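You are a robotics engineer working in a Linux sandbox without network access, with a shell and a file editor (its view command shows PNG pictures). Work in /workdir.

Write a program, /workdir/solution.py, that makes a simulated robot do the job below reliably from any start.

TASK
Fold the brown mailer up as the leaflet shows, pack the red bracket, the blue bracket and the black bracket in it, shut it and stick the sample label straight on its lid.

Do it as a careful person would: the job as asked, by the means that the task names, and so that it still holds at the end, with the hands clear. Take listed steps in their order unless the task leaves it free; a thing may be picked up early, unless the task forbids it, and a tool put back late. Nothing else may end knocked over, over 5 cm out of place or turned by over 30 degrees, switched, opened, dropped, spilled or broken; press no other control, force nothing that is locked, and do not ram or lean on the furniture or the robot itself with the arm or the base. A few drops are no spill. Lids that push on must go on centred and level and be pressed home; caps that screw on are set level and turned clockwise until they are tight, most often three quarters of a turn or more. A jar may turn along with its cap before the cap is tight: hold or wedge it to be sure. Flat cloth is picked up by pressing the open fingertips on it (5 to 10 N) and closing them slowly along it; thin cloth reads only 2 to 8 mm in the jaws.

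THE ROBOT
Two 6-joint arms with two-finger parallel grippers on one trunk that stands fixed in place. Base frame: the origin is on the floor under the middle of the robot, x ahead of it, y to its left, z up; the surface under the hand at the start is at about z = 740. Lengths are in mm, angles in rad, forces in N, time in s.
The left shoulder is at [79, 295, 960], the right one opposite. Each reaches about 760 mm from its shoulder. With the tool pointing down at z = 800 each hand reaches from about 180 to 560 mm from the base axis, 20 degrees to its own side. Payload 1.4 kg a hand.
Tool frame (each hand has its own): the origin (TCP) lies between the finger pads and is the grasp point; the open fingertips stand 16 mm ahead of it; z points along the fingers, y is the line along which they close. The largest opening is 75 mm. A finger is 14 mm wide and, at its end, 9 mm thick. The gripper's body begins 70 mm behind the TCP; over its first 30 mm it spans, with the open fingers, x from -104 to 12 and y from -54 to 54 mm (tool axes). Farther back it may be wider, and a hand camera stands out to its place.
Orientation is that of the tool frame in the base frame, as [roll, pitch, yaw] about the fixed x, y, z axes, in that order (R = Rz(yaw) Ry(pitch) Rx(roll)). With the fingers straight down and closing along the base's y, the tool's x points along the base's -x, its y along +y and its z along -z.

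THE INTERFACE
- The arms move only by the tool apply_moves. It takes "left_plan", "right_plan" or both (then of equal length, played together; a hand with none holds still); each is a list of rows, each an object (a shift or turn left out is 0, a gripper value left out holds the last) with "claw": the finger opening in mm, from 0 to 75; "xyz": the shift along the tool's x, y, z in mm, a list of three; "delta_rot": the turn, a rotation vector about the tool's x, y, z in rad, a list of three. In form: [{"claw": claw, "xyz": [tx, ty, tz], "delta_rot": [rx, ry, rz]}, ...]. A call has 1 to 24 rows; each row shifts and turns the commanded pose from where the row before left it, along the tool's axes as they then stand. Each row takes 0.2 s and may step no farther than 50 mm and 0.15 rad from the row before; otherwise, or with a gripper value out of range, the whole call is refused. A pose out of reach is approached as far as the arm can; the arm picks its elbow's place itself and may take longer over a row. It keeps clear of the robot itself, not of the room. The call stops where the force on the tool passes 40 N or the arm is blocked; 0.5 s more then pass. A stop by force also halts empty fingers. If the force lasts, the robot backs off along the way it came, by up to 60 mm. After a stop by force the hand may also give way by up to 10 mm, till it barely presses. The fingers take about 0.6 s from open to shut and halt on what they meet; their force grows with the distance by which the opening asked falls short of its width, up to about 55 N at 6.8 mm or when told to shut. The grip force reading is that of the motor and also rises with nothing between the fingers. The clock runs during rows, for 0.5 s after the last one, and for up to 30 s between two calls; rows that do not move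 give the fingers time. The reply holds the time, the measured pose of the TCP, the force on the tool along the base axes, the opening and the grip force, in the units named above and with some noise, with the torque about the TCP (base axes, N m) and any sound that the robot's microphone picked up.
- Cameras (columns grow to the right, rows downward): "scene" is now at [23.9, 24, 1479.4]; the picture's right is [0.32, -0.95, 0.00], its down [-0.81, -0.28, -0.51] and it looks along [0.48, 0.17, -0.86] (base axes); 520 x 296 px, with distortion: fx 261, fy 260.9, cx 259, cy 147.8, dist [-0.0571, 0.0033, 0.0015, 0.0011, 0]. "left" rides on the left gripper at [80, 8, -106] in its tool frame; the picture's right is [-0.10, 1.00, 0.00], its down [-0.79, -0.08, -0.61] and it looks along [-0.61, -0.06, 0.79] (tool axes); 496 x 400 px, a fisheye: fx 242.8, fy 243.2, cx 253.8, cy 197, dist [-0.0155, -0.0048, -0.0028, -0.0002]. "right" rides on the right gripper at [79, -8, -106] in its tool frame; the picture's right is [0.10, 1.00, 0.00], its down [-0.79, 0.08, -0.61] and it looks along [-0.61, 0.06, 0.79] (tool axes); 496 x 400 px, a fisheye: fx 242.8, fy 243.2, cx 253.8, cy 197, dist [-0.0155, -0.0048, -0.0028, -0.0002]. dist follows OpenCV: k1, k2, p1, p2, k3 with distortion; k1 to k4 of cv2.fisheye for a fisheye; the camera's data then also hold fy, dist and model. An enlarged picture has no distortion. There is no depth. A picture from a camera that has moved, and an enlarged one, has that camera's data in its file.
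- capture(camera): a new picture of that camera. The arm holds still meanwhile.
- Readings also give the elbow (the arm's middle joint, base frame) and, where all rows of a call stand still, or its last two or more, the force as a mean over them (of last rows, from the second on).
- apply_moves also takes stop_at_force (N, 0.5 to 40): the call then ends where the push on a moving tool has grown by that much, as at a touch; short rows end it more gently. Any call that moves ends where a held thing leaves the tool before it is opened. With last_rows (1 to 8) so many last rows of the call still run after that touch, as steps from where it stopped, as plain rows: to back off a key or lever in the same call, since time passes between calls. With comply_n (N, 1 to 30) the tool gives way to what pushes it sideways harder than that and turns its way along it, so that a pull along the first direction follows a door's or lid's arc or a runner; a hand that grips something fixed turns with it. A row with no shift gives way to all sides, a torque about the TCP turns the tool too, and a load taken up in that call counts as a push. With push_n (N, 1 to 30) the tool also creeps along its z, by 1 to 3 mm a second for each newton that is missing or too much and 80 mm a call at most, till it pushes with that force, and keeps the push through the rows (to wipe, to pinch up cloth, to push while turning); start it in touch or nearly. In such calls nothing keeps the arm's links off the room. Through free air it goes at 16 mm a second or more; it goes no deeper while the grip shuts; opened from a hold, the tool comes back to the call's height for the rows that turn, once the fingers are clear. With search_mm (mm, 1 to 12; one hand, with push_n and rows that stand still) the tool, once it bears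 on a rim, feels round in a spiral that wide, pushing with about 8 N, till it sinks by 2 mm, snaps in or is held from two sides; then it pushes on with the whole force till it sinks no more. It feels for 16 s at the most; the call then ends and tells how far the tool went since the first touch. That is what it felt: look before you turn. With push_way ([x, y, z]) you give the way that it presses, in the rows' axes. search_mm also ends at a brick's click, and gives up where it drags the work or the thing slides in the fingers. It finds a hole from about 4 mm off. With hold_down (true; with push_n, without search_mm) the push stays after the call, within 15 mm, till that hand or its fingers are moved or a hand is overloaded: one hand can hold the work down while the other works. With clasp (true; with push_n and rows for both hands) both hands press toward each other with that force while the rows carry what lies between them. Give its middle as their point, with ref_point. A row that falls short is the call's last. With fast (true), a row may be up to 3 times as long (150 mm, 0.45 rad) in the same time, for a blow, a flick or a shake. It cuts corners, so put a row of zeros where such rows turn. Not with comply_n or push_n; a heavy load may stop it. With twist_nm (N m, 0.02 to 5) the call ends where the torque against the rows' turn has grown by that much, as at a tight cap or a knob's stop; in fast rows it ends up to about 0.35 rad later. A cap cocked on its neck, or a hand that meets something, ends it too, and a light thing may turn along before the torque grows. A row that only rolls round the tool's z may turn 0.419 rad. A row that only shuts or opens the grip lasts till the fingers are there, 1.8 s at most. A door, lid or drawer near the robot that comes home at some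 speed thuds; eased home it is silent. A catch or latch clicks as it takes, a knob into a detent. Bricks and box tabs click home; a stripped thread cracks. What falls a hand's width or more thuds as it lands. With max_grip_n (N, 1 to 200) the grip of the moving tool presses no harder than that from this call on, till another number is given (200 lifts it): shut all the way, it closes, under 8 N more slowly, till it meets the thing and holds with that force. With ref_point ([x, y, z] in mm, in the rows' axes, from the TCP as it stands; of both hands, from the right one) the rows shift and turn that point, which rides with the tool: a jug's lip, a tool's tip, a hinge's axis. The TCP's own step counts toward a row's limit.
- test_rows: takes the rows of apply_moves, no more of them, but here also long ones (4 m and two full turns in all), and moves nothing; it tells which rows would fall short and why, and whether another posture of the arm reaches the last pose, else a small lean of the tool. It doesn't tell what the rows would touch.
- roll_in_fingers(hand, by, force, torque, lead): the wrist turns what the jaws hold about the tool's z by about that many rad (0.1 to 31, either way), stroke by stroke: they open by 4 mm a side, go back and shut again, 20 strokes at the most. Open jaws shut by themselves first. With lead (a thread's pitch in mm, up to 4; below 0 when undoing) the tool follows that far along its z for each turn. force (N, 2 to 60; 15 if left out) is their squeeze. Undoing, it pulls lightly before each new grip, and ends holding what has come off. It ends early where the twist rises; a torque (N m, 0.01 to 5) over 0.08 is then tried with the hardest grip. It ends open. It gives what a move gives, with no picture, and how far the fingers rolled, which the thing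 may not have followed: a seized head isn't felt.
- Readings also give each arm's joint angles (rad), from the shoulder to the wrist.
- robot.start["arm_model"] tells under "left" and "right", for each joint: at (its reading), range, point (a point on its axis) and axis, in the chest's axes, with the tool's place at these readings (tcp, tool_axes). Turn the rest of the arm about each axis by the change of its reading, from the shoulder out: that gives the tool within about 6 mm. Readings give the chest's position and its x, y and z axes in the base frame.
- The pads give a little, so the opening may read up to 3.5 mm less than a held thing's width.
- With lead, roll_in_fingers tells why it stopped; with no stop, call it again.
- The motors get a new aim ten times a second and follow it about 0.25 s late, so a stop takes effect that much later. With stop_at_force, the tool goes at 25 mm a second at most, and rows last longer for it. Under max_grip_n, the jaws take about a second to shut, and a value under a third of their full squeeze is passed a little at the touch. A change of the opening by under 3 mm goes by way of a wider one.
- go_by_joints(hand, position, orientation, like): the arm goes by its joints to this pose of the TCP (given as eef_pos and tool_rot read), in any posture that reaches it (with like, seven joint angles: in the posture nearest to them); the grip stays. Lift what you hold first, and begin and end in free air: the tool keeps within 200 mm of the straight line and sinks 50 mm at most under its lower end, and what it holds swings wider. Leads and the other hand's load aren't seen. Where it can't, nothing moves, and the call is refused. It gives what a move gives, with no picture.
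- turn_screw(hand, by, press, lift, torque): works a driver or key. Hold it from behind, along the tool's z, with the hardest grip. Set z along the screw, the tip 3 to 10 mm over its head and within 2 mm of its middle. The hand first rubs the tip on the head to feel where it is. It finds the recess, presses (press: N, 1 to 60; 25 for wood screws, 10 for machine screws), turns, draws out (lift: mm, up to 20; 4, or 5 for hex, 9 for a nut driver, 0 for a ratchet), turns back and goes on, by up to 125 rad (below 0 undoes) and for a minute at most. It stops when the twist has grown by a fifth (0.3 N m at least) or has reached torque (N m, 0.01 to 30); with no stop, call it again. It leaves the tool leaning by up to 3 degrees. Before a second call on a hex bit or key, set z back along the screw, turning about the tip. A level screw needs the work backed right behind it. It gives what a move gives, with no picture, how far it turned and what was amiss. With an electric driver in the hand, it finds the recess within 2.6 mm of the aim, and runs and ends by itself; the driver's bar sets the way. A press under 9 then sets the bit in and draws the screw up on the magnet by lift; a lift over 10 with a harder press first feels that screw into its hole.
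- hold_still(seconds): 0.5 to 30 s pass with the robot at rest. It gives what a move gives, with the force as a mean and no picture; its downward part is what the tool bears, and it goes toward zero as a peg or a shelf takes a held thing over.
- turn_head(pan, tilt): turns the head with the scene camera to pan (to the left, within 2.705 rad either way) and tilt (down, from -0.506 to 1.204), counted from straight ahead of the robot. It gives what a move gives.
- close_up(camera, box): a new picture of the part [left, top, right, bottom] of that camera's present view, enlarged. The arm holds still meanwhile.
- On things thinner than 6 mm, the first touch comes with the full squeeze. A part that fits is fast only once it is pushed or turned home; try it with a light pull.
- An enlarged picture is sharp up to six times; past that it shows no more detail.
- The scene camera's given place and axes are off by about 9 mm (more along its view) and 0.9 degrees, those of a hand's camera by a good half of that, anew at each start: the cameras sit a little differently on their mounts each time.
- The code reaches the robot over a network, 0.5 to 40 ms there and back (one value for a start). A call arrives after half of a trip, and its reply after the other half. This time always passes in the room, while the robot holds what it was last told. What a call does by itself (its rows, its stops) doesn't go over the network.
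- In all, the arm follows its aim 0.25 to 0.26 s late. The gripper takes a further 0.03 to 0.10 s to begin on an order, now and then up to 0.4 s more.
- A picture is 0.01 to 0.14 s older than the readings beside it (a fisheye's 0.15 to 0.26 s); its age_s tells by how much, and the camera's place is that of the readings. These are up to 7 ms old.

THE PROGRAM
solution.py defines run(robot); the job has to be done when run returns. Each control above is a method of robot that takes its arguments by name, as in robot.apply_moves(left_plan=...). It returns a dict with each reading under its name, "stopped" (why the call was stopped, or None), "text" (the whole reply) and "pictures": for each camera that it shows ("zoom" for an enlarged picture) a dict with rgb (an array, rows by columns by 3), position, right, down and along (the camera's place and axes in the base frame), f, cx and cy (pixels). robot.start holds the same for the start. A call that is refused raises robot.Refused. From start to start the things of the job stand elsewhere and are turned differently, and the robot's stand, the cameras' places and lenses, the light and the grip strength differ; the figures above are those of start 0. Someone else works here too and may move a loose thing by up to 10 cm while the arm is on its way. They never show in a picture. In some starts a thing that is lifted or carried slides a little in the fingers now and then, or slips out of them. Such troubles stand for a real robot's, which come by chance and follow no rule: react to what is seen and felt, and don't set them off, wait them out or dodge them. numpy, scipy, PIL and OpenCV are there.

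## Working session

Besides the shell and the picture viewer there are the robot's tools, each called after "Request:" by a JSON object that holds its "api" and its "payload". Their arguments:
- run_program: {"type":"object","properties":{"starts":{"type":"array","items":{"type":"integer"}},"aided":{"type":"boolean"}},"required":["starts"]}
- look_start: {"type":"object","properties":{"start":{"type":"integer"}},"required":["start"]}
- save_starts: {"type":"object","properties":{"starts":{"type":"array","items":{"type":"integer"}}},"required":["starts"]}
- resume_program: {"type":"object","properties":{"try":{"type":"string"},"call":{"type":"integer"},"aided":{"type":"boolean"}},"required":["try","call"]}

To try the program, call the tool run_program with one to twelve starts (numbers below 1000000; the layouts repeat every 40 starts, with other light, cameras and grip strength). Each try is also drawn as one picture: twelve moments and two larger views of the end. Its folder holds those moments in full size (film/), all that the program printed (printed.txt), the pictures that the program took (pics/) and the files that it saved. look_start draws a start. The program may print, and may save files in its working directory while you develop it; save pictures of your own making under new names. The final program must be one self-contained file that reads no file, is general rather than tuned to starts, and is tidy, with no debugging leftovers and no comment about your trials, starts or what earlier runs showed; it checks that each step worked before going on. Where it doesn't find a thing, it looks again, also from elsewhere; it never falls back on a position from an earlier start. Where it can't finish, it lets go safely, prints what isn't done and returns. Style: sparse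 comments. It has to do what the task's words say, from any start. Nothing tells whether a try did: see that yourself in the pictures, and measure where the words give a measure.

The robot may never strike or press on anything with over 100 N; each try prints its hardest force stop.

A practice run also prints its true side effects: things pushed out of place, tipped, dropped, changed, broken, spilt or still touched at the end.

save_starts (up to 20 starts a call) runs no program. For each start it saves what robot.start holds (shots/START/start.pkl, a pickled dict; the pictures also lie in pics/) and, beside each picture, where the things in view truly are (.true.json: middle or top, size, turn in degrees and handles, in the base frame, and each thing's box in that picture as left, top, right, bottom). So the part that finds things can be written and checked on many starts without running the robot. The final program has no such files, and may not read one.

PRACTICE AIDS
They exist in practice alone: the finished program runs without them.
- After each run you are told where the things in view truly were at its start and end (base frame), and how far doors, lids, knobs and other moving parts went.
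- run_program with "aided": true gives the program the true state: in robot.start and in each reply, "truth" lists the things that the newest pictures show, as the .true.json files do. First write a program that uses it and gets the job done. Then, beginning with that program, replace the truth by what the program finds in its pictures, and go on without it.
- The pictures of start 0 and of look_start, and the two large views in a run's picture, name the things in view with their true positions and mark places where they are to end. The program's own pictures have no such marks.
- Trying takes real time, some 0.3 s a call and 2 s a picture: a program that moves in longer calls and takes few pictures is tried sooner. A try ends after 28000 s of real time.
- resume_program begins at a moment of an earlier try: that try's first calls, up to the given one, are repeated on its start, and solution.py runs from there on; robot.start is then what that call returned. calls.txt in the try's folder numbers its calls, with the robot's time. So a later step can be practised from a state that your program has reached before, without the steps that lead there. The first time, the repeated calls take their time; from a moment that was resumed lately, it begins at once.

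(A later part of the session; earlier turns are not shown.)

Request:
{"api": "run_program", "payload": {"starts": [43,45,48,50,54,55,57,58,60,61,64,65], "aided": true}}

```text
start 43: the program ran to its end; ended at 1719 s after 898 calls; force stops 0; side effects: sample box right dust is still touched; picture: runs/135_start43/film.png
truly, at the start (base frame, mm): brown mailer middle [495.0, 240.0, 741.0], turned 34.0 degrees; red bracket middle [337.0, 16.0, 758.0], turned -76.0 degrees; brown mailer inside top [493.0, 243.0, 743.0], turned 34.0 degrees; blue bracket middle [368.0, -122.0, 758.0], turned -20.0 degrees; black bracket middle [567.0, -152.0, 758.0], turned 92.0 degrees; sample label middle [525.0, -8.0, 815.0], turned -73.0 degrees; brown mailer left back ear middle [353.0, 246.0, 741.0], turned to 0.0 degrees (shut 90.0, open 0.0); brown mailer left wall top middle [366.0, 154.0, 741.0], turned to 0.0 degrees (shut 90.0, open 0.0); brown mailer left inner wall middle [340.0, 137.0, 741.0], turned to 0.0 degrees (shut 90.0, open 0.0); brown mailer left outer wall middle [393.0, 172.0, 741.0], turned to -0.0 degrees (shut 90.0, open 0.0); brown mailer left lid wing middle [315.0, 325.0, 741.0], turned to 0.0 degrees (shut 90.0, open 0.0); pallet bracket middle [370.0, -273.0, 762.0], turned -93.0 degrees; brown mailer left front ear middle [446.0, 106.0, 741.0], turned to -0.0 degrees (shut 90.0, open 0.0); brown mailer back wall middle [448.0, 311.0, 741.0], turned to -0.0 degrees (shut 90.0, open 0.0); brown mailer lid middle [401.0, 381.0, 741.0], turned to -0.0 degrees (shut 90.0, open 0.0); pallet bracket middle [370.0, -327.0, 762.0], turned -90.0 degrees
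truly, at the end (base frame, mm): brown mailer middle [351.0, -246.0, 967.0], turned -110.0 degrees; red bracket middle [459.0, -178.0, 758.0], turned -89.0 degrees; brown mailer inside top [355.0, -247.0, 968.0], turned -110.0 degrees; blue bracket middle [368.0, -122.0, 758.0], turned -21.0 degrees; black bracket middle [567.0, -152.0, 758.0], turned 92.0 degrees; sample label middle [525.0, -8.0, 815.0], turned -73.0 degrees; brown mailer right wall top middle [329.0, -324.0, 1038.0], turned to 80.5 degrees (shut 90.0, open 0.0); brown mailer right front ear middle [292.0, -315.0, 1013.0], turned to 89.4 degrees (shut 90.0, open 0.0); brown mailer right outer wall middle [324.0, -330.0, 1009.0], turned to 89.5 degrees (shut 90.0, open 0.0); brown mailer right inner wall middle [326.0, -323.0, 1009.0], turned to 98.7 degrees (shut 90.0, open 0.0); brown mailer right lid wing middle [376.0, -332.0, 1087.0], turned to 71.1 degrees (shut 90.0, open 0.0); brown mailer front wall middle [299.0, -222.0, 1001.0], turned to 83.8 degrees (shut 90.0, open 0.0); brown mailer back wall middle [411.0, -264.0, 990.0], turned to 83.3 degrees (shut 90.0, open 0.0); brown mailer lid middle [424.0, -256.0, 1072.0], turned to 8.1 degrees (shut 90.0, open 0.0); brown mailer tuck flap middle [434.0, -248.0, 1151.0], turned to -0.0 degrees (shut 90.0, open 0.0); brown mailer left inner wall middle [384.0, -162.0, 985.0], turned to 97.7 degrees (shut 90.0, open 0.0)
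truly, parts that move: brown mailer left back ear turns from 90 (shut) to 0 (open) degrees: 0 at the start, -26.3 to 144.4 on the way, 89.4 at the end; brown mailer left wall top turns from 90 (shut) to 0 (open) degrees: 0 at the start, -0.1 to 98.6 on the way, 81.5 at the end; brown mailer left inner wall turns from 90 (shut) to 0 (open) degrees: 0 at the start, -7.5 to 110.3 on the way, 97.7 at the end; brown mailer left outer wall turns from 90 (shut) to 0 (open) degrees: -0 at the start, -0 to 91.1 on the way, 89.5 at the end; brown mailer left lid wing turns from 90 (shut) to 0 (open) degrees: 0 at the start, -1.6 to 14.8 on the way, 0.3 at the end; brown mailer left front ear turns from 90 (shut) to 0 (open) degrees: -0 at the start, -19.7 to 149.5 on the way, 89.4 at the end; brown mailer back wall turns from 90 (shut) to 0 (open) degrees: -0 at the start, -0.2 to 147.1 on the way, 83.3 at the end; brown mailer lid turns from 90 (shut) to 0 (open) degrees: -0 at the start, -2.3 to 8.2 on the way, 8.1 at the end

start 45: the program ran to its end; ended at 1923 s after 1025 calls; force stops 1, the hardest at 40 N; side effects: none; picture: runs/135_start45/film.png
truly, at the start (base frame, mm): brown mailer middle [407.0, 179.0, 741.0], turned -103.0 degrees; red bracket middle [312.0, -198.0, 758.0], turned -6.0 degrees; brown mailer inside top [411.0, 178.0, 743.0], turned -103.0 degrees; blue bracket middle [480.0, -72.0, 758.0], turned 41.0 degrees; black bracket middle [345.0, -109.0, 758.0], turned 161.0 degrees; sample label middle [445.0, -232.0, 815.0], turned -55.0 degrees; brown mailer right front ear middle [299.0, 86.0, 741.0], turned to -0.0 degrees (shut 90.0, open 0.0); brown mailer front wall middle [324.0, 198.0, 741.0], turned to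 0.0 degrees (shut 90.0, open 0.0); brown mailer right outer wall middle [379.0, 60.0, 741.0], turned to -0.0 degrees (shut 90.0, open 0.0); brown mailer right wall top middle [372.0, 28.0, 741.0], turned to 0.0 degrees (shut 90.0, open 0.0); brown mailer right inner wall middle [365.0, -3.0, 741.0], turned to 0.0 degrees (shut 90.0, open 0.0); label feeder middle [480.0, -208.0, 777.0], turned -55.0 degrees; brown mailer right back ear middle [463.0, 48.0, 741.0], turned to 0.0 degrees (shut 90.0, open 0.0); brown mailer back wall middle [491.0, 159.0, 741.0], turned to -0.0 degrees (shut 90.0, open 0.0); brown mailer left front ear middle [351.0, 310.0, 741.0], turned to -0.0 degrees (shut 90.0, open 0.0); brown mailer left outer wall middle [435.0, 298.0, 741.0], turned to -0.0 degrees (shut 90.0, open 0.0)
truly, at the end (base frame, mm): brown mailer middle [424.0, 56.0, 741.0], turned -66.0 degrees; sample label middle [427.0, 39.0, 799.0], turned -66.0 degrees; pallet bracket middle [370.0, -373.0, 762.0], turned -93.0 degrees; pallet bracket middle [370.0, -427.0, 762.0], turned -90.0 degrees; brown mailer left wall top middle [387.0, 138.0, 800.0], turned to 82.3 degrees (shut 90.0, open 0.0); pallet bracket middle [370.0, -481.0, 762.0], turned -87.0 degrees; pallet bracket middle [470.0, -373.0, 762.0], turned -88.0 degrees; shallow bracket tray middle [420.0, -427.0, 747.0], turned -90.0 degrees; pallet bracket middle [470.0, -427.0, 762.0], turned -92.0 degrees; brown mailer left outer wall middle [385.0, 141.0, 771.0], turned to 89.5 degrees (shut 90.0, open 0.0); label feeder middle [480.0, -208.0, 777.0], turned -55.0 degrees; brown mailer left inner wall middle [388.0, 135.0, 772.0], turned to 96.9 degrees (shut 90.0, open 0.0); brown mailer left front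 ear middle [355.0, 124.0, 772.0], turned to 89.7 degrees (shut 90.0, open 0.0); brown mailer left lid wing middle [395.0, 127.0, 776.0], turned to 103.1 degrees (shut 90.0, open 0.0); pallet bracket middle [470.0, -481.0, 762.0], turned -89.0 degrees; brown mailer lid middle [427.0, 57.0, 797.0], turned to 94.0 degrees (shut 90.0, open 0.0)
truly, parts that move: brown mailer right front ear turns from 90 (shut) to 0 (open) degrees: -0 at the start, -24.9 to 142.9 on the way, 89.5 at the end; brown mailer front wall turns from 90 (shut) to 0 (open) degrees: 0 at the start, 0 to 145.4 on the way, 83.4 at the end; brown mailer right outer wall turns from 90 (shut) to 0 (open) degrees: -0 at the start, -0.2 to 90.6 on the way, 89.6 at the end; brown mailer right wall top turns from 90 (shut) to 0 (open) degrees: 0 at the start, -0.1 to 98.3 on the way, 79.7 at the end; brown mailer right inner wall turns from 90 (shut) to 0 (open) degrees: 0 at the start, -9.9 to 110.1 on the way, 99.4 at the end; brown mailer right back ear turns from 90 (shut) to 0 (open) degrees: 0 at the start, -30.6 to 143.1 on the way, 89.5 at the end; brown mailer back wall turns from 90 (shut) to 0 (open) degrees: -0 at the start, -0.6 to 146.2 on the way, 88.4 at the end; brown mailer left front ear turns from 90 (shut) to 0 (open) degrees: -0 at the start, -24.9 to 145.7 on the way, 89.7 at the end

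start 48: the program ran to its end; ended at 1818 s after 980 calls; force stops 0; side effects: none; picture: runs/135_start48/film.png
truly, at the start (base frame, mm): brown mailer middle [417.0, 227.0, 741.0], turned -102.0 degrees; red bracket middle [341.0, -51.0, 758.0], turned 98.0 degrees; brown mailer inside top [421.0, 227.0, 743.0], turned -102.0 degrees; blue bracket middle [399.0, -117.0, 758.0], turned -109.0 degrees; black bracket middle [379.0, -206.0, 758.0], turned 37.0 degrees; sample label middle [502.0, -132.0, 815.0], turned -65.0 degrees; brown mailer right front ear middle [311.0, 132.0, 741.0], turned to -0.0 degrees (shut 90.0, open 0.0); brown mailer right outer wall middle [392.0, 108.0, 741.0], turned to -0.0 degrees (shut 90.0, open 0.0); brown mailer right wall top middle [386.0, 76.0, 741.0], turned to 0.0 degrees (shut 90.0, open 0.0); brown mailer right inner wall middle [379.0, 45.0, 741.0], turned to 0.0 degrees (shut 90.0, open 0.0); brown mailer front wall middle [333.0, 245.0, 741.0], turned to 0.0 degrees (shut 90.0, open 0.0); pallet bracket middle [370.0, -431.0, 762.0], turned -87.0 degrees; pallet bracket middle [370.0, -377.0, 762.0], turned -90.0 degrees; pallet bracket middle [370.0, -323.0, 762.0], turned -93.0 degrees; brown mailer right back ear middle [476.0, 98.0, 741.0], turned to 0.0 degrees (shut 90.0, open 0.0); shallow bracket tray middle [420.0, -377.0, 747.0], turned -90.0 degrees
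truly, at the end (base frame, mm): brown mailer middle [434.0, 157.0, 741.0], turned -78.0 degrees; red bracket middle [341.0, -51.0, 758.0], turned 98.0 degrees; brown mailer inside top [438.0, 158.0, 743.0], turned -78.0 degrees; blue bracket middle [399.0, -117.0, 758.0], turned -109.0 degrees; black bracket middle [379.0, -206.0, 758.0], turned 37.0 degrees; sample label middle [502.0, -131.0, 815.0], turned -65.0 degrees; brown mailer left inner wall middle [413.0, 261.0, 810.0], turned to 73.0 degrees (shut 90.0, open 0.0); brown mailer left lid wing middle [496.0, 267.0, 854.0], turned to 53.0 degrees (shut 90.0, open 0.0); brown mailer left wall top middle [408.0, 284.0, 791.0], turned to 21.6 degrees (shut 90.0, open 0.0); brown mailer left front ear middle [382.0, 241.0, 771.0], turned to 82.7 degrees (shut 90.0, open 0.0); pallet bracket middle [370.0, -323.0, 762.0], turned -93.0 degrees; brown mailer left outer wall middle [412.0, 266.0, 765.0], turned to 52.8 degrees (shut 90.0, open 0.0); pallet bracket middle [370.0, -377.0, 762.0], turned -90.0 degrees; brown mailer left back ear middle [458.0, 256.0, 776.0], turned to 85.9 degrees (shut 90.0, open 0.0); brown mailer tuck flap middle [561.0, 184.0, 920.0], turned to -0.7 degrees (shut 90.0, open 0.0); pallet bracket middle [370.0, -431.0, 762.0], turned -87.0 degrees
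truly, parts that move: brown mailer right front ear turns from 90 (shut) to 0 (open) degrees: -0 at the start, -26.3 to -0 on the way, -9.2 at the end; brown mailer right outer wall turns from 90 (shut) to 0 (open) degrees: -0 at the start, -0.2 to 5.7 on the way, 0.2 at the end; brown mailer right wall top turns from 90 (shut) to 0 (open) degrees: 0 at the start, -0.1 to 0.6 on the way, 0 at the end; brown mailer right inner wall turns from 90 (shut) to 0 (open) degrees: 0 at the start, -0.6 to 0.1 on the way, -0 at the end; brown mailer front wall turns from 90 (shut) to 0 (open) degrees: 0 at the start, 0 to 147.6 on the way, 84.5 at the end; brown mailer right back ear turns from 90 (shut) to 0 (open) degrees: 0 at the start, -31.2 to 12 on the way, -11.5 at the end; brown mailer left front ear turns from 90 (shut) to 0 (open) degrees: -0 at the start, -26.3 to 140.7 on the way, 82.7 at the end; brown mailer left outer wall turns from 90 (shut) to 0 (open) degrees: -0 at the start, -0 to 92.2 on the way, 52.8 at the end

start 50: the program ran to its end; ended at 1777 s after 945 calls; force stops 0; side effects: none; picture: runs/135_start50/film.png
truly, at the start (base frame, mm): brown mailer middle [409.0, 98.0, 741.0], turned -73.0 degrees; red bracket middle [294.0, -107.0, 758.0], turned 175.0 degrees; brown mailer inside top [413.0, 99.0, 743.0], turned -73.0 degrees; blue bracket middle [441.0, -193.0, 758.0], turned -25.0 degrees; black bracket middle [349.0, -281.0, 758.0], turned 49.0 degrees; sample label middle [563.0, -57.0, 815.0], turned -110.0 degrees; brown mailer front wall middle [328.0, 74.0, 741.0], turned to 0.0 degrees (shut 90.0, open 0.0); brown mailer left front ear middle [296.0, 184.0, 741.0], turned to -0.0 degrees (shut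 90.0, open 0.0); brown mailer left outer wall middle [374.0, 216.0, 741.0], turned to -0.0 degrees (shut 90.0, open 0.0); pallet bracket middle [370.0, -373.0, 762.0], turned -93.0 degrees; brown mailer right front ear middle [362.0, -36.0, 741.0], turned to -0.0 degrees (shut 90.0, open 0.0); brown mailer left wall top middle [365.0, 247.0, 741.0], turned to 0.0 degrees (shut 90.0, open 0.0); brown mailer back wall middle [492.0, 123.0, 741.0], turned to -0.0 degrees (shut 90.0, open 0.0); brown mailer left inner wall middle [356.0, 277.0, 741.0], turned to 0.0 degrees (shut 90.0, open 0.0); brown mailer right outer wall middle [444.0, -19.0, 741.0], turned to -0.0 degrees (shut 90.0, open 0.0); pallet bracket middle [370.0, -427.0, 762.0], turned -90.0 degrees
truly, at the end (base frame, mm): brown mailer middle [425.0, 108.0, 741.0], turned -100.0 degrees; red bracket middle [294.0, -107.0, 758.0], turned 175.0 degrees; brown mailer inside top [429.0, 107.0, 743.0], turned -100.0 degrees; blue bracket middle [441.0, -193.0, 758.0], turned -25.0 degrees; black bracket middle [349.0, -281.0, 758.0], turned 49.0 degrees; sample label middle [563.0, -57.0, 815.0], turned -110.0 degrees; brown mailer left inner wall middle [443.0, 209.0, 815.0], turned to 69.0 degrees (shut 90.0, open 0.0); brown mailer left wall top middle [447.0, 231.0, 794.0], turned to 14.6 degrees (shut 90.0, open 0.0); pallet bracket middle [370.0, -373.0, 762.0], turned -93.0 degrees; pallet bracket middle [370.0, -427.0, 762.0], turned -90.0 degrees; brown mailer left front ear middle [408.0, 205.0, 771.0], turned to 84.3 degrees (shut 90.0, open 0.0); brown mailer left lid wing middle [527.0, 189.0, 853.0], turned to 40.6 degrees (shut 90.0, open 0.0); brown mailer left outer wall middle [444.0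, 215.0, 766.0], turned to 58.5 degrees (shut 90.0, open 0.0); pallet bracket middle [470.0, -373.0, 762.0], turned -88.0 degrees; pallet bracket middle [370.0, -481.0, 762.0], turned -87.0 degrees; shallow bracket tray middle [420.0, -427.0, 747.0], turned -90.0 degrees
truly, parts that move: brown mailer front wall turns from 90 (shut) to 0 (open) degrees: 0 at the start, 0 to 146 on the way, 85.1 at the end; brown mailer left front ear turns from 90 (shut) to 0 (open) degrees: -0 at the start, -26.7 to 140.4 on the way, 84.3 at the end; brown mailer left outer wall turns from 90 (shut) to 0 (open) degrees: -0 at the start, -0 to 101.7 on the way, 58.5 at the end; brown mailer right front ear turns from 90 (shut) to 0 (open) degrees: -0 at the start, -26.7 to 0.1 on the way, -11.2 at the end; brown mailer left wall top turns from 90 (shut) to 0 (open) degrees: 0 at the start, -1.8 to 75.3 on the way, 14.6 at the end; brown mailer back wall turns from 90 (shut) to 0 (open) degrees: -0 at the start, -0.5 to 146.6 on the way, 69.1 at the end; brown mailer left inner wall turns from 90 (shut) to 0 (open) degrees: 0 at the start, -7.1 to 122.2 on the way, 69 at the end; brown mailer right outer wall turns from 90 (shut) to 0 (open) degrees: -0 at the start, -0 to 6.4 on the way, 0.6 at the end

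start 54: the program ran to its end; ended at 1172 s after 670 calls; force stops 0; side effects: none; picture: runs/135_start54/film.png
truly, at the start (base frame, mm): brown mailer middle [427.0, 281.0, 741.0], turned -118.0 degrees; red bracket middle [506.0, -126.0, 758.0], turned -99.0 degrees; brown mailer inside top [431.0, 279.0, 743.0], turned -118.0 degrees; blue bracket middle [465.0, 37.0, 758.0], turned -95.0 degrees; black bracket middle [395.0, -26.0, 758.0], turned -92.0 degrees; sample label middle [611.0, -14.0, 815.0], turned -77.0 degrees; pallet bracket middle [420.0, -331.0, 762.0], turned -87.0 degrees; brown mailer right front ear middle [298.0, 220.0, 741.0], turned to -0.0 degrees (shut 90.0, open 0.0); brown mailer right wall top middle [354.0, 145.0, 741.0], turned to 0.0 degrees (shut 90.0, open 0.0); brown mailer right inner wall middle [338.0, 117.0, 741.0], turned to 0.0 degrees (shut 90.0, open 0.0); pallet bracket middle [420.0, -277.0, 762.0], turned -90.0 degrees; brown mailer right outer wall middle [369.0, 173.0, 741.0], turned to -0.0 degrees (shut 90.0, open 0.0); brown mailer front wall middle [352.0, 322.0, 741.0], turned to 0.0 degrees (shut 90.0, open 0.0); pallet bracket middle [420.0, -223.0, 762.0], turned -93.0 degrees; shallow bracket tray middle [470.0, -277.0, 747.0], turned -90.0 degrees; brown mailer right back ear middle [447.0, 140.0, 741.0], turned to 0.0 degrees (shut 90.0, open 0.0)
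truly, at the end (base frame, mm): brown mailer middle [380.0, 235.0, 742.0], turned -103.0 degrees; red bracket middle [506.0, -126.0, 758.0], turned -99.0 degrees; brown mailer inside top [383.0, 234.0, 743.0], turned -103.0 degrees; blue bracket middle [465.0, 37.0, 758.0], turned -95.0 degrees; black bracket middle [395.0, -26.0, 758.0], turned -92.0 degrees; sample label middle [611.0, -14.0, 815.0], turned -77.0 degrees; brown mailer left front ear middle [332.0, 363.0, 762.0], turned to -0.8 degrees (shut 90.0, open 0.0); brown mailer front wall middle [306.0, 251.0, 763.0], turned to 49.3 degrees (shut 90.0, open 0.0); pallet bracket middle [420.0, -331.0, 762.0], turned -87.0 degrees; pallet bracket middle [420.0, -277.0, 762.0], turned -90.0 degrees; brown mailer left outer wall middle [406.0, 354.0, 742.0], turned to 0.0 degrees (shut 90.0, open 0.0); brown mailer left wall top middle [414.0, 386.0, 742.0], turned to -0.0 degrees (shut 90.0, open 0.0); pallet bracket middle [420.0, -223.0, 762.0], turned -93.0 degrees; brown mailer left inner wall middle [421.0, 417.0, 742.0], turned to -0.0 degrees (shut 90.0, open 0.0); brown mailer right front ear middle [282.0, 139.0, 762.0], turned to -0.0 degrees (shut 90.0, open 0.0); shallow bracket tray middle [470.0, -277.0, 747.0], turned -90.0 degrees
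truly, parts that move: brown mailer right front ear turns from 90 (shut) to 0 (open) degrees: -0 at the start, -0 to -0 on the way, -0 at the end; brown mailer right wall top turns from 90 (shut) to 0 (open) degrees: 0 at the start, 0 to 0.6 on the way, 0.5 at the end; brown mailer right inner wall turns from 90 (shut) to 0 (open) degrees: 0 at the start, -0.1 to 0 on the way, -0.1 at the end; brown mailer right outer wall turns from 90 (shut) to 0 (open) degrees: -0 at the start, -0.1 to 1.1 on the way, 0.3 at the end; brown mailer front wall turns from 90 (shut) to 0 (open) degrees: 0 at the start, 0 to 86.7 on the way, 49.3 at the end; brown mailer right back ear turns from 90 (shut) to 0 (open) degrees: 0 at the start, 0 to 1.2 on the way, 1 at the end; brown mailer left front ear turns from 90 (shut) to 0 (open) degrees: -0 at the start, -1 to -0 on the way, -0.8 at the end; brown mailer left outer wall turns from 90 (shut) to 0 (open) degrees: -0 at the start, -0 to 0.5 on the way, 0 at the end

start 55: the program ran to its end; ended at 1874 s after 991 calls; force stops 3, the hardest at 40 N; side effects: none; picture: runs/135_start55/film.png
truly, at the start (base frame, mm): brown mailer middle [405.0, 302.0, 741.0], turned -69.0 degrees; red bracket middle [474.0, -1.0, 758.0], turned 112.0 degrees; brown mailer inside top [408.0, 303.0, 743.0], turned -69.0 degrees; blue bracket middle [352.0, 72.0, 758.0], turned -22.0 degrees; black bracket middle [371.0, -56.0, 758.0], turned 55.0 degrees; sample label middle [594.0, -27.0, 815.0], turned -114.0 degrees; pallet bracket middle [420.0, -331.0, 762.0], turned -87.0 degrees; brown mailer front wall middle [325.0, 272.0, 741.0], turned to 0.0 degrees (shut 90.0, open 0.0); pallet bracket middle [420.0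, -277.0, 762.0], turned -90.0 degrees; brown mailer right front ear middle [366.0, 165.0, 741.0], turned to -0.0 degrees (shut 90.0, open 0.0); brown mailer left front ear middle [286.0, 380.0, 741.0], turned to -0.0 degrees (shut 90.0, open 0.0); pallet bracket middle [420.0, -223.0, 762.0], turned -93.0 degrees; shallow bracket tray middle [470.0, -277.0, 747.0], turned -90.0 degrees; brown mailer right outer wall middle [448.0, 187.0, 741.0], turned to -0.0 degrees (shut 90.0, open 0.0); pallet bracket middle [520.0, -331.0, 762.0], turned -89.0 degrees; brown mailer left outer wall middle [362.0, 417.0, 741.0], turned to -0.0 degrees (shut 90.0, open 0.0)
truly, at the end (base frame, mm): brown mailer middle [447.0, 137.0, 741.0], turned -81.0 degrees; red bracket middle [472.0, -117.0, 758.0], turned 90.0 degrees; brown mailer inside top [451.0, 138.0, 743.0], turned -81.0 degrees; blue bracket middle [356.0, -139.0, 758.0], turned -90.0 degrees; black bracket middle [371.0, -56.0, 758.0], turned 55.0 degrees; sample label middle [594.0, -27.0, 815.0], turned -114.0 degrees; brown mailer left inner wall middle [431.0, 242.0, 810.0], turned to 71.7 degrees (shut 90.0, open 0.0); brown mailer left wall top middle [427.0, 265.0, 791.0], turned to 22.5 degrees (shut 90.0, open 0.0); brown mailer left lid wing middle [512.0, 240.0, 855.0], turned to 63.4 degrees (shut 90.0, open 0.0); brown mailer left front ear middle [399.0, 223.0, 771.0], turned to 84.1 degrees (shut 90.0, open 0.0); brown mailer left outer wall middle [430.0, 247.0, 765.0], turned to 53.1 degrees (shut 90.0, open 0.0); pallet bracket middle [420.0, -331.0, 762.0], turned -87.0 degrees; pallet bracket middle [420.0, -277.0, 762.0], turned -90.0 degrees; brown mailer left back ear middle [475.0, 235.0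, 776.0], turned to 85.5 degrees (shut 90.0, open 0.0); brown mailer tuck flap middle [572.0, 157.0, 921.0], turned to -0.0 degrees (shut 90.0, open 0.0); pallet bracket middle [420.0, -223.0, 762.0], turned -93.0 degrees
truly, parts that move: brown mailer front wall turns from 90 (shut) to 0 (open) degrees: 0 at the start, 0 to 146 on the way, 84.5 at the end; brown mailer right front ear turns from 90 (shut) to 0 (open) degrees: -0 at the start, -26.7 to -0 on the way, -11.3 at the end; brown mailer left front ear turns from 90 (shut) to 0 (open) degrees: -0 at the start, -26.7 to 143.1 on the way, 84.1 at the end; brown mailer right outer wall turns from 90 (shut) to 0 (open) degrees: -0 at the start, -0.1 to 5.7 on the way, 0.5 at the end; brown mailer left outer wall turns from 90 (shut) to 0 (open) degrees: -0 at the start, -0 to 92.7 on the way, 53.1 at the end; brown mailer left wall top turns from 90 (shut) to 0 (open) degrees: 0 at the start, -1.1 to 80.1 on the way, 22.5 at the end; brown mailer left inner wall turns from 90 (shut) to 0 (open) degrees: 0 at the start, -7.8 to 124 on the way, 71.7 at the end; brown mailer left back ear turns from 90 (shut) to 0 (open) degrees: 0 at the start, -25.3 to 149.6 on the way, 85.5 at the end

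start 57: the program ran to its end; ended at 1810 s after 971 calls; force stops 0; side effects: none; picture: runs/135_start57/film.png
truly, at the start (base frame, mm): brown mailer middle [479.0, 167.0, 741.0], turned -66.0 degrees; red bracket middle [345.0, 5.0, 758.0], turned 58.0 degrees; brown mailer inside top [483.0, 169.0, 743.0], turned -66.0 degrees; blue bracket middle [635.0, -202.0, 758.0], turned 101.0 degrees; black bracket middle [391.0, -75.0, 758.0], turned 85.0 degrees; sample label middle [450.0, -186.0, 815.0], turned -81.0 degrees; brown mailer left front ear middle [356.0, 239.0, 741.0], turned to -0.0 degrees (shut 90.0, open 0.0); brown mailer front wall middle [401.0, 133.0, 741.0], turned to 0.0 degrees (shut 90.0, open 0.0); brown mailer left outer wall middle [430.0, 279.0, 741.0], turned to -0.0 degrees (shut 90.0, open 0.0); pallet bracket middle [420.0, -477.0, 762.0], turned -90.0 degrees; pallet bracket middle [420.0, -423.0, 762.0], turned -93.0 degrees; brown mailer left wall top middle [417.0, 309.0, 741.0], turned to 0.0 degrees (shut 90.0, open 0.0); brown mailer right front ear middle [448.0, 28.0, 741.0], turned to -0.0 degrees (shut 90.0, open 0.0); pallet bracket middle [420.0, -531.0, 762.0], turned -87.0 degrees; brown mailer left inner wall middle [404.0, 338.0, 741.0], turned to 0.0 degrees (shut 90.0, open 0.0); shallow bracket tray middle [470.0, -477.0, 747.0], turned -90.0 degrees
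truly, at the end (base frame, mm): brown mailer middle [411.0, 98.0, 741.0], turned -77.0 degrees; sample label middle [408.0, 85.0, 799.0], turned -75.0 degrees; brown mailer left wall top middle [391.0, 186.0, 800.0], turned to 86.1 degrees (shut 90.0, open 0.0); brown mailer left front ear middle [358.0, 178.0, 771.0], turned to 89.5 degrees (shut 90.0, open 0.0); brown mailer left outer wall middle [390.0, 189.0, 771.0], turned to 89.5 degrees (shut 90.0, open 0.0); brown mailer left inner wall middle [392.0, 182.0, 771.0], turned to 93.2 degrees (shut 90.0, open 0.0); brown mailer left lid wing middle [394.0, 173.0, 776.0], turned to 103.2 degrees (shut 90.0, open 0.0); pallet bracket middle [420.0, -423.0, 762.0], turned -93.0 degrees; pallet bracket middle [420.0, -477.0, 762.0], turned -90.0 degrees; brown mailer lid middle [412.0, 98.0, 797.0], turned to 91.1 degrees (shut 90.0, open 0.0); label feeder middle [479.0, -184.0, 777.0], turned -84.0 degrees; pallet bracket middle [420.0, -531.0, 762.0], turned -87.0 degrees; pallet bracket middle [520.0, -423.0, 762.0], turned -88.0 degrees; shallow bracket tray middle [470.0, -477.0, 747.0], turned -90.0 degrees; brown mailer front wall middle [355.0, 85.0, 770.0], turned to 86.2 degrees (shut 90.0, open 0.0); brown mailer tuck flap middle [359.0, 86.0, 769.0], turned to 88.4 degrees (shut 90.0, open 0.0)
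truly, parts that move: brown mailer left front ear turns from 90 (shut) to 0 (open) degrees: -0 at the start, -17.6 to 144 on the way, 89.5 at the end; brown mailer front wall turns from 90 (shut) to 0 (open) degrees: 0 at the start, 0 to 144.4 on the way, 86.2 at the end; brown mailer left outer wall turns from 90 (shut) to 0 (open) degrees: -0 at the start, -0 to 92.4 on the way, 89.5 at the end; brown mailer left wall top turns from 90 (shut) to 0 (open) degrees: 0 at the start, -0.1 to 97.8 on the way, 86.1 at the end; brown mailer right front ear turns from 90 (shut) to 0 (open) degrees: -0 at the start, -17.6 to 134.7 on the way, 89.5 at the end; brown mailer left inner wall turns from 90 (shut) to 0 (open) degrees: 0 at the start, -7.2 to 106.5 on the way, 93.2 at the end; brown mailer left back ear turns from 90 (shut) to 0 (open) degrees: 0 at the start, -24.2 to 141.3 on the way, 89.5 at the end; brown mailer back wall turns from 90 (shut) to 0 (open) degrees: -0 at the start, -0.3 to 146.5 on the way, 91.3 at the end

start 58: the program ran to its end; ended at 1938 s after 1000 calls; force stops 0; side effects: none; picture: runs/135_start58/film.png
truly, at the start (base frame, mm): brown mailer middle [419.0, 288.0, 741.0], turned -78.0 degrees; red bracket middle [364.0, -11.0, 758.0], turned 82.0 degrees; brown mailer inside top [423.0, 289.0, 743.0], turned -78.0 degrees; blue bracket middle [444.0, -30.0, 758.0], turned -15.0 degrees; black bracket middle [444.0, -165.0, 758.0], turned 83.0 degrees; sample label middle [564.0, -81.0, 815.0], turned -69.0 degrees; brown mailer front wall middle [336.0, 270.0, 741.0], turned to 0.0 degrees (shut 90.0, open 0.0); brown mailer right front ear middle [361.0, 158.0, 741.0], turned to -0.0 degrees (shut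 90.0, open 0.0); pallet bracket middle [420.0, -381.0, 762.0], turned -87.0 degrees; pallet bracket middle [420.0, -327.0, 762.0], turned -90.0 degrees; brown mailer left front ear middle [312.0, 382.0, 741.0], turned to -0.0 degrees (shut 90.0, open 0.0); brown mailer right outer wall middle [445.0, 168.0, 741.0], turned to -0.0 degrees (shut 90.0, open 0.0); pallet bracket middle [420.0, -273.0, 762.0], turned -93.0 degrees; brown mailer right wall top middle [452.0, 137.0, 741.0], turned to 0.0 degrees (shut 90.0, open 0.0); brown mailer left outer wall middle [393.0, 408.0, 741.0], turned to -0.0 degrees (shut 90.0, open 0.0); shallow bracket tray middle [470.0, -327.0, 747.0], turned -90.0 degrees
truly, at the end (base frame, mm): brown mailer middle [441.0, 134.0, 741.0], turned -90.0 degrees; red bracket middle [358.0, -112.0, 758.0], turned 131.0 degrees; brown mailer inside top [445.0, 134.0, 743.0], turned -90.0 degrees; blue bracket middle [336.0, -191.0, 758.0], turned -48.0 degrees; black bracket middle [444.0, -165.0, 758.0], turned 83.0 degrees; sample label middle [564.0, -81.0, 815.0], turned -69.0 degrees; brown mailer left inner wall middle [441.0, 240.0, 811.0], turned to 70.6 degrees (shut 90.0, open 0.0); brown mailer left wall top middle [441.0, 263.0, 791.0], turned to 21.1 degrees (shut 90.0, open 0.0); brown mailer left lid wing middle [511.0, 230.0, 856.0], turned to 49.5 degrees (shut 90.0, open 0.0); brown mailer left front ear middle [406.0, 226.0, 771.0], turned to 84.0 degrees (shut 90.0, open 0.0); pallet bracket middle [420.0, -327.0, 762.0], turned -90.0 degrees; pallet bracket middle [420.0, -273.0, 762.0], turned -93.0 degrees; pallet bracket middle [420.0, -381.0, 762.0], turned -87.0 degrees; brown mailer left outer wall middle [441.0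, 245.0, 765.0], turned to 53.2 degrees (shut 90.0, open 0.0); brown mailer tuck flap middle [548.0, 134.0, 928.0], turned to -0.0 degrees (shut 90.0, open 0.0); brown mailer left back ear middle [480.0, 225.0, 774.0], turned to 86.3 degrees (shut 90.0, open 0.0)
truly, parts that move: brown mailer front wall turns from 90 (shut) to 0 (open) degrees: 0 at the start, 0 to 146.7 on the way, 84.6 at the end; brown mailer right front ear turns from 90 (shut) to 0 (open) degrees: -0 at the start, -23.6 to -0 on the way, -8.3 at the end; brown mailer left front ear turns from 90 (shut) to 0 (open) degrees: -0 at the start, -23.6 to 143.1 on the way, 84 at the end; brown mailer right outer wall turns from 90 (shut) to 0 (open) degrees: -0 at the start, -0 to 5.6 on the way, 0.6 at the end; brown mailer right wall top turns from 90 (shut) to 0 (open) degrees: 0 at the start, -0.1 to 0.1 on the way, -0.1 at the end; brown mailer left outer wall turns from 90 (shut) to 0 (open) degrees: -0 at the start, -0.1 to 92.8 on the way, 53.2 at the end; brown mailer left wall top turns from 90 (shut) to 0 (open) degrees: 0 at the start, -3.6 to 82 on the way, 21.1 at the end; brown mailer left inner wall turns from 90 (shut) to 0 (open) degrees: 0 at the start, -6.3 to 120.9 on the way, 70.6 at the end

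start 60: the program ran to its end; ended at 583 s after 347 calls; force stops 5, the hardest at 45 N; side effects: none; picture: runs/135_start60/film.png
truly, at the start (base frame, mm): brown mailer middle [326.0, 261.0, 741.0], turned -81.0 degrees; red bracket middle [484.0, 105.0, 758.0], turned 168.0 degrees; brown mailer inside top [330.0, 261.0, 743.0], turned -81.0 degrees; blue bracket middle [257.0, -154.0, 758.0], turned -65.0 degrees; black bracket middle [351.0, -36.0, 758.0], turned 24.0 degrees; sample label middle [480.0, -89.0, 815.0], turned -117.0 degrees; brown mailer back wall middle [411.0, 274.0, 741.0], turned to -0.0 degrees (shut 90.0, open 0.0); brown mailer left outer wall middle [307.0, 382.0, 741.0], turned to -0.0 degrees (shut 90.0, open 0.0); brown mailer left back ear middle [391.0, 387.0, 741.0], turned to 0.0 degrees (shut 90.0, open 0.0); brown mailer front wall middle [242.0, 247.0, 741.0], turned to 0.0 degrees (shut 90.0, open 0.0); brown mailer left wall top middle [302.0, 414.0, 741.0], turned to 0.0 degrees (shut 90.0, open 0.0); brown mailer left front ear middle [225.0, 361.0, 741.0], turned to -0.0 degrees (shut 90.0, open 0.0); brown mailer left inner wall middle [297.0, 445.0, 741.0], turned to 0.0 degrees (shut 90.0, open 0.0); brown mailer lid middle [494.0, 287.0, 741.0], turned to -0.0 degrees (shut 90.0, open 0.0); brown mailer right outer wall middle [346.0, 140.0, 741.0], turned to -0.0 degrees (shut 90.0, open 0.0); brown mailer left lid wing middle [478.0, 390.0, 741.0], turned to 0.0 degrees (shut 90.0, open 0.0)
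truly, at the end (base frame, mm): brown mailer middle [339.0, 250.0, 742.0], turned -80.0 degrees; red bracket middle [496.0, 120.0, 758.0], turned 168.0 degrees; brown mailer inside top [343.0, 250.0, 743.0], turned -80.0 degrees; blue bracket middle [257.0, -154.0, 758.0], turned -65.0 degrees; black bracket middle [351.0, -36.0, 758.0], turned 24.0 degrees; sample label middle [480.0, -89.0, 815.0], turned -117.0 degrees; brown mailer left front ear middle [254.0, 351.0, 768.0], turned to -0.0 degrees (shut 90.0, open 0.0); brown mailer front wall middle [274.0, 238.0, 769.0], turned to 71.4 degrees (shut 90.0, open 0.0); brown mailer left outer wall middle [317.0, 370.0, 742.0], turned to 0.1 degrees (shut 90.0, open 0.0); brown mailer left wall top middle [311.0, 402.0, 742.0], turned to -0.0 degrees (shut 90.0, open 0.0); pallet bracket middle [320.0, -327.0, 762.0], turned -90.0 degrees; brown mailer left back ear middle [401.0, 377.0, 742.0], turned to 0.4 degrees (shut 90.0, open 0.0); pallet bracket middle [320.0, -381.0, 762.0], turned -87.0 degrees; pallet bracket middle [320.0, -273.0, 762.0], turned -93.0 degrees; brown mailer left inner wall middle [306.0, 433.0, 742.0], turned to -0.0 degrees (shut 90.0, open 0.0); brown mailer back wall middle [423.0, 265.0, 742.0], turned to 0.0 degrees (shut 90.0, open 0.0)
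truly, parts that move: brown mailer back wall turns from 90 (shut) to 0 (open) degrees: -0 at the start, -0.1 to 1.6 on the way, 0 at the end; brown mailer left outer wall turns from 90 (shut) to 0 (open) degrees: -0 at the start, -0 to 0.2 on the way, 0.1 at the end; brown mailer left back ear turns from 90 (shut) to 0 (open) degrees: 0 at the start, 0 to 0.4 on the way, 0.4 at the end; brown mailer front wall turns from 90 (shut) to 0 (open) degrees: 0 at the start, 0 to 123.8 on the way, 71.4 at the end; brown mailer left wall top turns from 90 (shut) to 0 (open) degrees: 0 at the start, 0 to 0 on the way, -0 at the end; brown mailer left front ear turns from 90 (shut) to 0 (open) degrees: -0 at the start, -0 to -0 on the way, -0 at the end; brown mailer left inner wall turns from 90 (shut) to 0 (open) degrees: 0 at the start, 0 to 0 on the way, -0 at the end; brown mailer lid turns from 90 (shut) to 0 (open) degrees: -0 at the start, -0 to 0.3 on the way, -0 at the end

start 61: the program ran to its end; ended at 2243 s after 1175 calls; force stops 0; side effects: none; picture: runs/135_start61/film.png
truly, at the start (base frame, mm): brown mailer middle [491.0, 282.0, 741.0], turned 18.0 degrees; red bracket middle [429.0, 67.0, 758.0], turned -5.0 degrees; brown mailer inside top [490.0, 286.0, 743.0], turned 18.0 degrees; blue bracket middle [506.0, 47.0, 758.0], turned 98.0 degrees; black bracket middle [398.0, -126.0, 758.0], turned 104.0 degrees; sample label middle [522.0, -89.0, 815.0], turned -62.0 degrees; pallet bracket middle [370.0, -431.0, 762.0], turned -87.0 degrees; pallet bracket middle [370.0, -377.0, 762.0], turned -90.0 degrees; pallet bracket middle [370.0, -323.0, 762.0], turned -93.0 degrees; shallow bracket tray middle [420.0, -377.0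, 747.0], turned -90.0 degrees; pallet bracket middle [470.0, -431.0, 762.0], turned -89.0 degrees; pallet bracket middle [470.0, -377.0, 762.0], turned -92.0 degrees; brown mailer left inner wall middle [314.0, 224.0, 741.0], turned to 0.0 degrees (shut 90.0, open 0.0); brown mailer left wall top middle [344.0, 234.0, 741.0], turned to 0.0 degrees (shut 90.0, open 0.0); brown mailer left outer wall middle [375.0, 244.0, 741.0], turned to -0.0 degrees (shut 90.0, open 0.0); pallet bracket middle [470.0, -323.0, 762.0], turned -88.0 degrees
truly, at the end (base frame, mm): brown mailer middle [445.0, 177.0, 741.0], turned -97.0 degrees; red bracket middle [376.0, -217.0, 758.0], turned 90.0 degrees; brown mailer inside top [449.0, 177.0, 743.0], turned -97.0 degrees; blue bracket middle [335.0, -77.0, 758.0], turned -46.0 degrees; black bracket middle [398.0, -126.0, 758.0], turned 104.0 degrees; sample label middle [522.0, -89.0, 815.0], turned -62.0 degrees; brown mailer left inner wall middle [457.0, 278.0, 804.0], turned to 72.5 degrees (shut 90.0, open 0.0); brown mailer left lid wing middle [527.0, 265.0, 856.0], turned to 46.9 degrees (shut 90.0, open 0.0); brown mailer left front ear middle [422.0, 272.0, 771.0], turned to 85.9 degrees (shut 90.0, open 0.0); pallet bracket middle [370.0, -323.0, 762.0], turned -93.0 degrees; pallet bracket middle [370.0, -377.0, 762.0], turned -90.0 degrees; brown mailer tuck flap middle [552.0, 165.0, 928.0], turned to -0.2 degrees (shut 90.0, open 0.0); brown mailer front wall middle [387.0, 184.0, 770.0], turned to 85.5 degrees (shut 90.0, open 0.0); brown mailer left outer wall middle [458.0, 287.0, 765.0], turned to 52.8 degrees (shut 90.0, open 0.0); pallet bracket middle [370.0, -431.0, 762.0], turned -87.0 degrees; brown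 mailer left back ear middle [495.0, 263.0, 774.0], turned to 87.0 degrees (shut 90.0, open 0.0)
truly, parts that move: brown mailer left inner wall turns from 90 (shut) to 0 (open) degrees: 0 at the start, -6 to 126.1 on the way, 72.5 at the end; brown mailer left wall top turns from 90 (shut) to 0 (open) degrees: 0 at the start, -0.1 to 76.6 on the way, 35 at the end; brown mailer left outer wall turns from 90 (shut) to 0 (open) degrees: -0 at the start, -0.1 to 92.1 on the way, 52.8 at the end; brown mailer left back ear turns from 90 (shut) to 0 (open) degrees: 0 at the start, -24.6 to 148.9 on the way, 87 at the end; brown mailer left lid wing turns from 90 (shut) to 0 (open) degrees: 0 at the start, 0 to 109.9 on the way, 46.9 at the end; brown mailer back wall turns from 90 (shut) to 0 (open) degrees: -0 at the start, -0.1 to 146.6 on the way, 75.8 at the end; brown mailer lid turns from 90 (shut) to 0 (open) degrees: -0 at the start, -2 to 1.8 on the way, -1.5 at the end; brown mailer right back ear turns from 90 (shut) to 0 (open) degrees: 0 at the start, -30.3 to 12.4 on the way, -12 at the end

start 64: the program ran to its end; ended at 1824 s after 960 calls; force stops 1, the hardest at 40 N; side effects: none; picture: runs/135_start64/film.png
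truly, at the start (base frame, mm): brown mailer middle [501.0, 293.0, 741.0], turned -87.0 degrees; red bracket middle [382.0, 82.0, 758.0], turned 176.0 degrees; brown mailer inside top [505.0, 294.0, 743.0], turned -87.0 degrees; blue bracket middle [627.0, -133.0, 758.0], turned 63.0 degrees; black bracket middle [466.0, -69.0, 758.0], turned 30.0 degrees; sample label middle [666.0, 20.0, 815.0], turned -101.0 degrees; brown mailer front wall middle [416.0, 289.0, 741.0], turned to 0.0 degrees (shut 90.0, open 0.0); brown mailer right front ear middle [423.0, 174.0, 741.0], turned to -0.0 degrees (shut 90.0, open 0.0); brown mailer left front ear middle [411.0, 404.0, 741.0], turned to -0.0 degrees (shut 90.0, open 0.0); brown mailer right outer wall middle [508.0, 171.0, 741.0], turned to -0.0 degrees (shut 90.0, open 0.0); brown mailer left outer wall middle [495.0, 416.0, 741.0], turned to -0.0 degrees (shut 90.0, open 0.0); brown mailer right wall top middle [509.0, 139.0, 741.0], turned to 0.0 degrees (shut 90.0, open 0.0); brown mailer left wall top middle [493.0, 448.0, 741.0], turned to 0.0 degrees (shut 90.0, open 0.0); brown mailer back wall middle [587.0, 298.0, 741.0], turned to -0.0 degrees (shut 90.0, open 0.0); brown mailer right inner wall middle [511.0, 107.0, 741.0], turned to 0.0 degrees (shut 90.0, open 0.0); pallet bracket middle [470.0, -331.0, 762.0], turned -87.0 degrees
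truly, at the end (base frame, mm): brown mailer middle [429.0, 156.0, 741.0], turned -82.0 degrees; red bracket middle [396.0, -123.0, 758.0], turned 129.0 degrees; brown mailer inside top [433.0, 156.0, 743.0], turned -82.0 degrees; blue bracket middle [627.0, -133.0, 758.0], turned 63.0 degrees; black bracket middle [516.0, -121.0, 758.0], turned -90.0 degrees; sample label middle [666.0, 20.0, 815.0], turned -101.0 degrees; brown mailer left lid wing middle [489.0, 259.0, 856.0], turned to 56.0 degrees (shut 90.0, open 0.0); brown mailer left inner wall middle [415.0, 257.0, 807.0], turned to 68.8 degrees (shut 90.0, open 0.0); brown mailer left wall top middle [412.0, 283.0, 791.0], turned to 33.6 degrees (shut 90.0, open 0.0); brown mailer left front ear middle [383.0, 241.0, 771.0], turned to 87.4 degrees (shut 90.0, open 0.0); brown mailer tuck flap middle [543.0, 172.0, 926.0], turned to -0.0 degrees (shut 90.0, open 0.0); brown mailer left outer wall middle [414.0, 265.0, 765.0], turned to 53.1 degrees (shut 90.0, open 0.0); brown mailer left back ear middle [457.0, 253.0, 775.0], turned to 84.5 degrees (shut 90.0, open 0.0); brown mailer lid middle [519.0, 168.0, 849.0], turned to -1.6 degrees (shut 90.0, open 0.0); pallet bracket middle [470.0, -331.0, 762.0], turned -87.0 degrees; brown mailer front wall middle [371.0, 147.0, 770.0], turned to 85.1 degrees (shut 90.0, open 0.0)
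truly, parts that move: brown mailer front wall turns from 90 (shut) to 0 (open) degrees: 0 at the start, 0 to 145.4 on the way, 85.1 at the end; brown mailer right front ear turns from 90 (shut) to 0 (open) degrees: -0 at the start, -24.7 to -0 on the way, -10.1 at the end; brown mailer left front ear turns from 90 (shut) to 0 (open) degrees: -0 at the start, -24.7 to 148.8 on the way, 87.4 at the end; brown mailer right outer wall turns from 90 (shut) to 0 (open) degrees: -0 at the start, -0.1 to 5.9 on the way, 0.6 at the end; brown mailer left outer wall turns from 90 (shut) to 0 (open) degrees: -0 at the start, -0 to 92.4 on the way, 53.1 at the end; brown mailer right wall top turns from 90 (shut) to 0 (open) degrees: 0 at the start, -0.3 to 0.3 on the way, 0.1 at the end; brown mailer left wall top turns from 90 (shut) to 0 (open) degrees: 0 at the start, -0.1 to 76.9 on the way, 33.6 at the end; brown mailer back wall turns from 90 (shut) to 0 (open) degrees: -0 at the start, -0.5 to 146.4 on the way, 73.6 at the end

start 65: the program ran to its end; ended at 1820 s after 970 calls; force stops 0; side effects: sample box left roll is still touched; sample box left inner is still touched; picture: runs/135_start65/film.png
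truly, at the start (base frame, mm): brown mailer middle [445.0, 152.0, 741.0], turned -15.0 degrees; red bracket middle [384.0, -105.0, 758.0], turned 125.0 degrees; brown mailer inside top [446.0, 156.0, 743.0], turned -15.0 degrees; blue bracket middle [498.0, -57.0, 758.0], turned -138.0 degrees; black bracket middle [283.0, -175.0, 758.0], turned -177.0 degrees; sample label middle [476.0, -219.0, 815.0], turned -85.0 degrees; pallet bracket middle [320.0, -481.0, 762.0], turned -87.0 degrees; pallet bracket middle [320.0, -427.0, 762.0], turned -90.0 degrees; pallet bracket middle [420.0, -481.0, 762.0], turned -89.0 degrees; shallow bracket tray middle [370.0, -427.0, 747.0], turned -90.0 degrees; pallet bracket middle [420.0, -427.0, 762.0], turned -92.0 degrees; pallet bracket middle [320.0, -373.0, 762.0], turned -93.0 degrees; twin nest middle [475.0, -599.0, 757.0], turned -86.0 degrees; brown mailer left outer wall middle [326.0, 185.0, 741.0], turned to -0.0 degrees (shut 90.0, open 0.0); brown mailer left wall top middle [295.0, 193.0, 741.0], turned to 0.0 degrees (shut 90.0, open 0.0); brown mailer left front ear middle [312.0, 101.0, 741.0], turned to -0.0 degrees (shut 90.0, open 0.0)
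truly, at the end (base frame, mm): brown mailer middle [317.0, 291.0, 905.0], turned -101.0 degrees; red bracket middle [373.0, -271.0, 758.0], turned 88.0 degrees; brown mailer inside top [321.0, 290.0, 905.0], turned -101.0 degrees; blue bracket middle [377.0, -209.0, 758.0], turned 89.0 degrees; black bracket middle [283.0, -175.0, 758.0], turned -177.0 degrees; sample label middle [476.0, -219.0, 815.0], turned -85.0 degrees; brown mailer left inner wall middle [338.0, 323.0, 1039.0], turned to 79.0 degrees (shut 90.0, open 0.0); brown mailer left wall top middle [338.0, 353.0, 1036.0], turned to 11.5 degrees (shut 90.0, open 0.0); brown mailer left front ear middle [298.0, 330.0, 998.0], turned to 83.4 degrees (shut 90.0, open 0.0); brown mailer left outer wall middle [333.0, 353.0, 1004.0], turned to 39.8 degrees (shut 90.0, open 0.0); brown mailer left back ear middle [370.0, 326.0, 990.0], turned to 83.0 degrees (shut 90.0, open 0.0); brown mailer left lid wing middle [404.0, 262.0, 1038.0], turned to 65.1 degrees (shut 90.0, open 0.0); brown mailer front wall middle [261.0, 271.0, 932.0], turned to 85.8 degrees (shut 90.0, open 0.0); brown mailer back wall middle [382.0, 269.0, 914.0], turned to 75.8 degrees (shut 90.0, open 0.0); brown mailer lid middle [410.0, 207.0, 963.0], turned to -1.4 degrees (shut 90.0, open 0.0); brown mailer tuck flap middle [438.0, 148.0, 1010.0], turned to -0.0 degrees (shut 90.0, open 0.0)
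truly, parts that move: brown mailer left outer wall turns from 90 (shut) to 0 (open) degrees: -0 at the start, -0 to 92.3 on the way, 39.8 at the end; brown mailer left wall top turns from 90 (shut) to 0 (open) degrees: 0 at the start, -3.9 to 79.5 on the way, 11.5 at the end; brown mailer left front ear turns from 90 (shut) to 0 (open) degrees: -0 at the start, -22.5 to 141.6 on the way, 83.4 at the end; brown mailer left lid wing turns from 90 (shut) to 0 (open) degrees: 0 at the start, 0 to 146.2 on the way, 65.1 at the end; brown mailer left back ear turns from 90 (shut) to 0 (open) degrees: 0 at the start, -24.1 to 140.9 on the way, 83 at the end; brown mailer left inner wall turns from 90 (shut) to 0 (open) degrees: 0 at the start, -7.9 to 124.3 on the way, 79 at the end; brown mailer back wall turns from 90 (shut) to 0 (open) degrees: -0 at the start, -0.2 to 146.4 on the way, 75.8 at the end; brown mailer lid turns from 90 (shut) to 0 (open) degrees: -0 at the start, -1.8 to 2 on the way, -1.4 at the end
```

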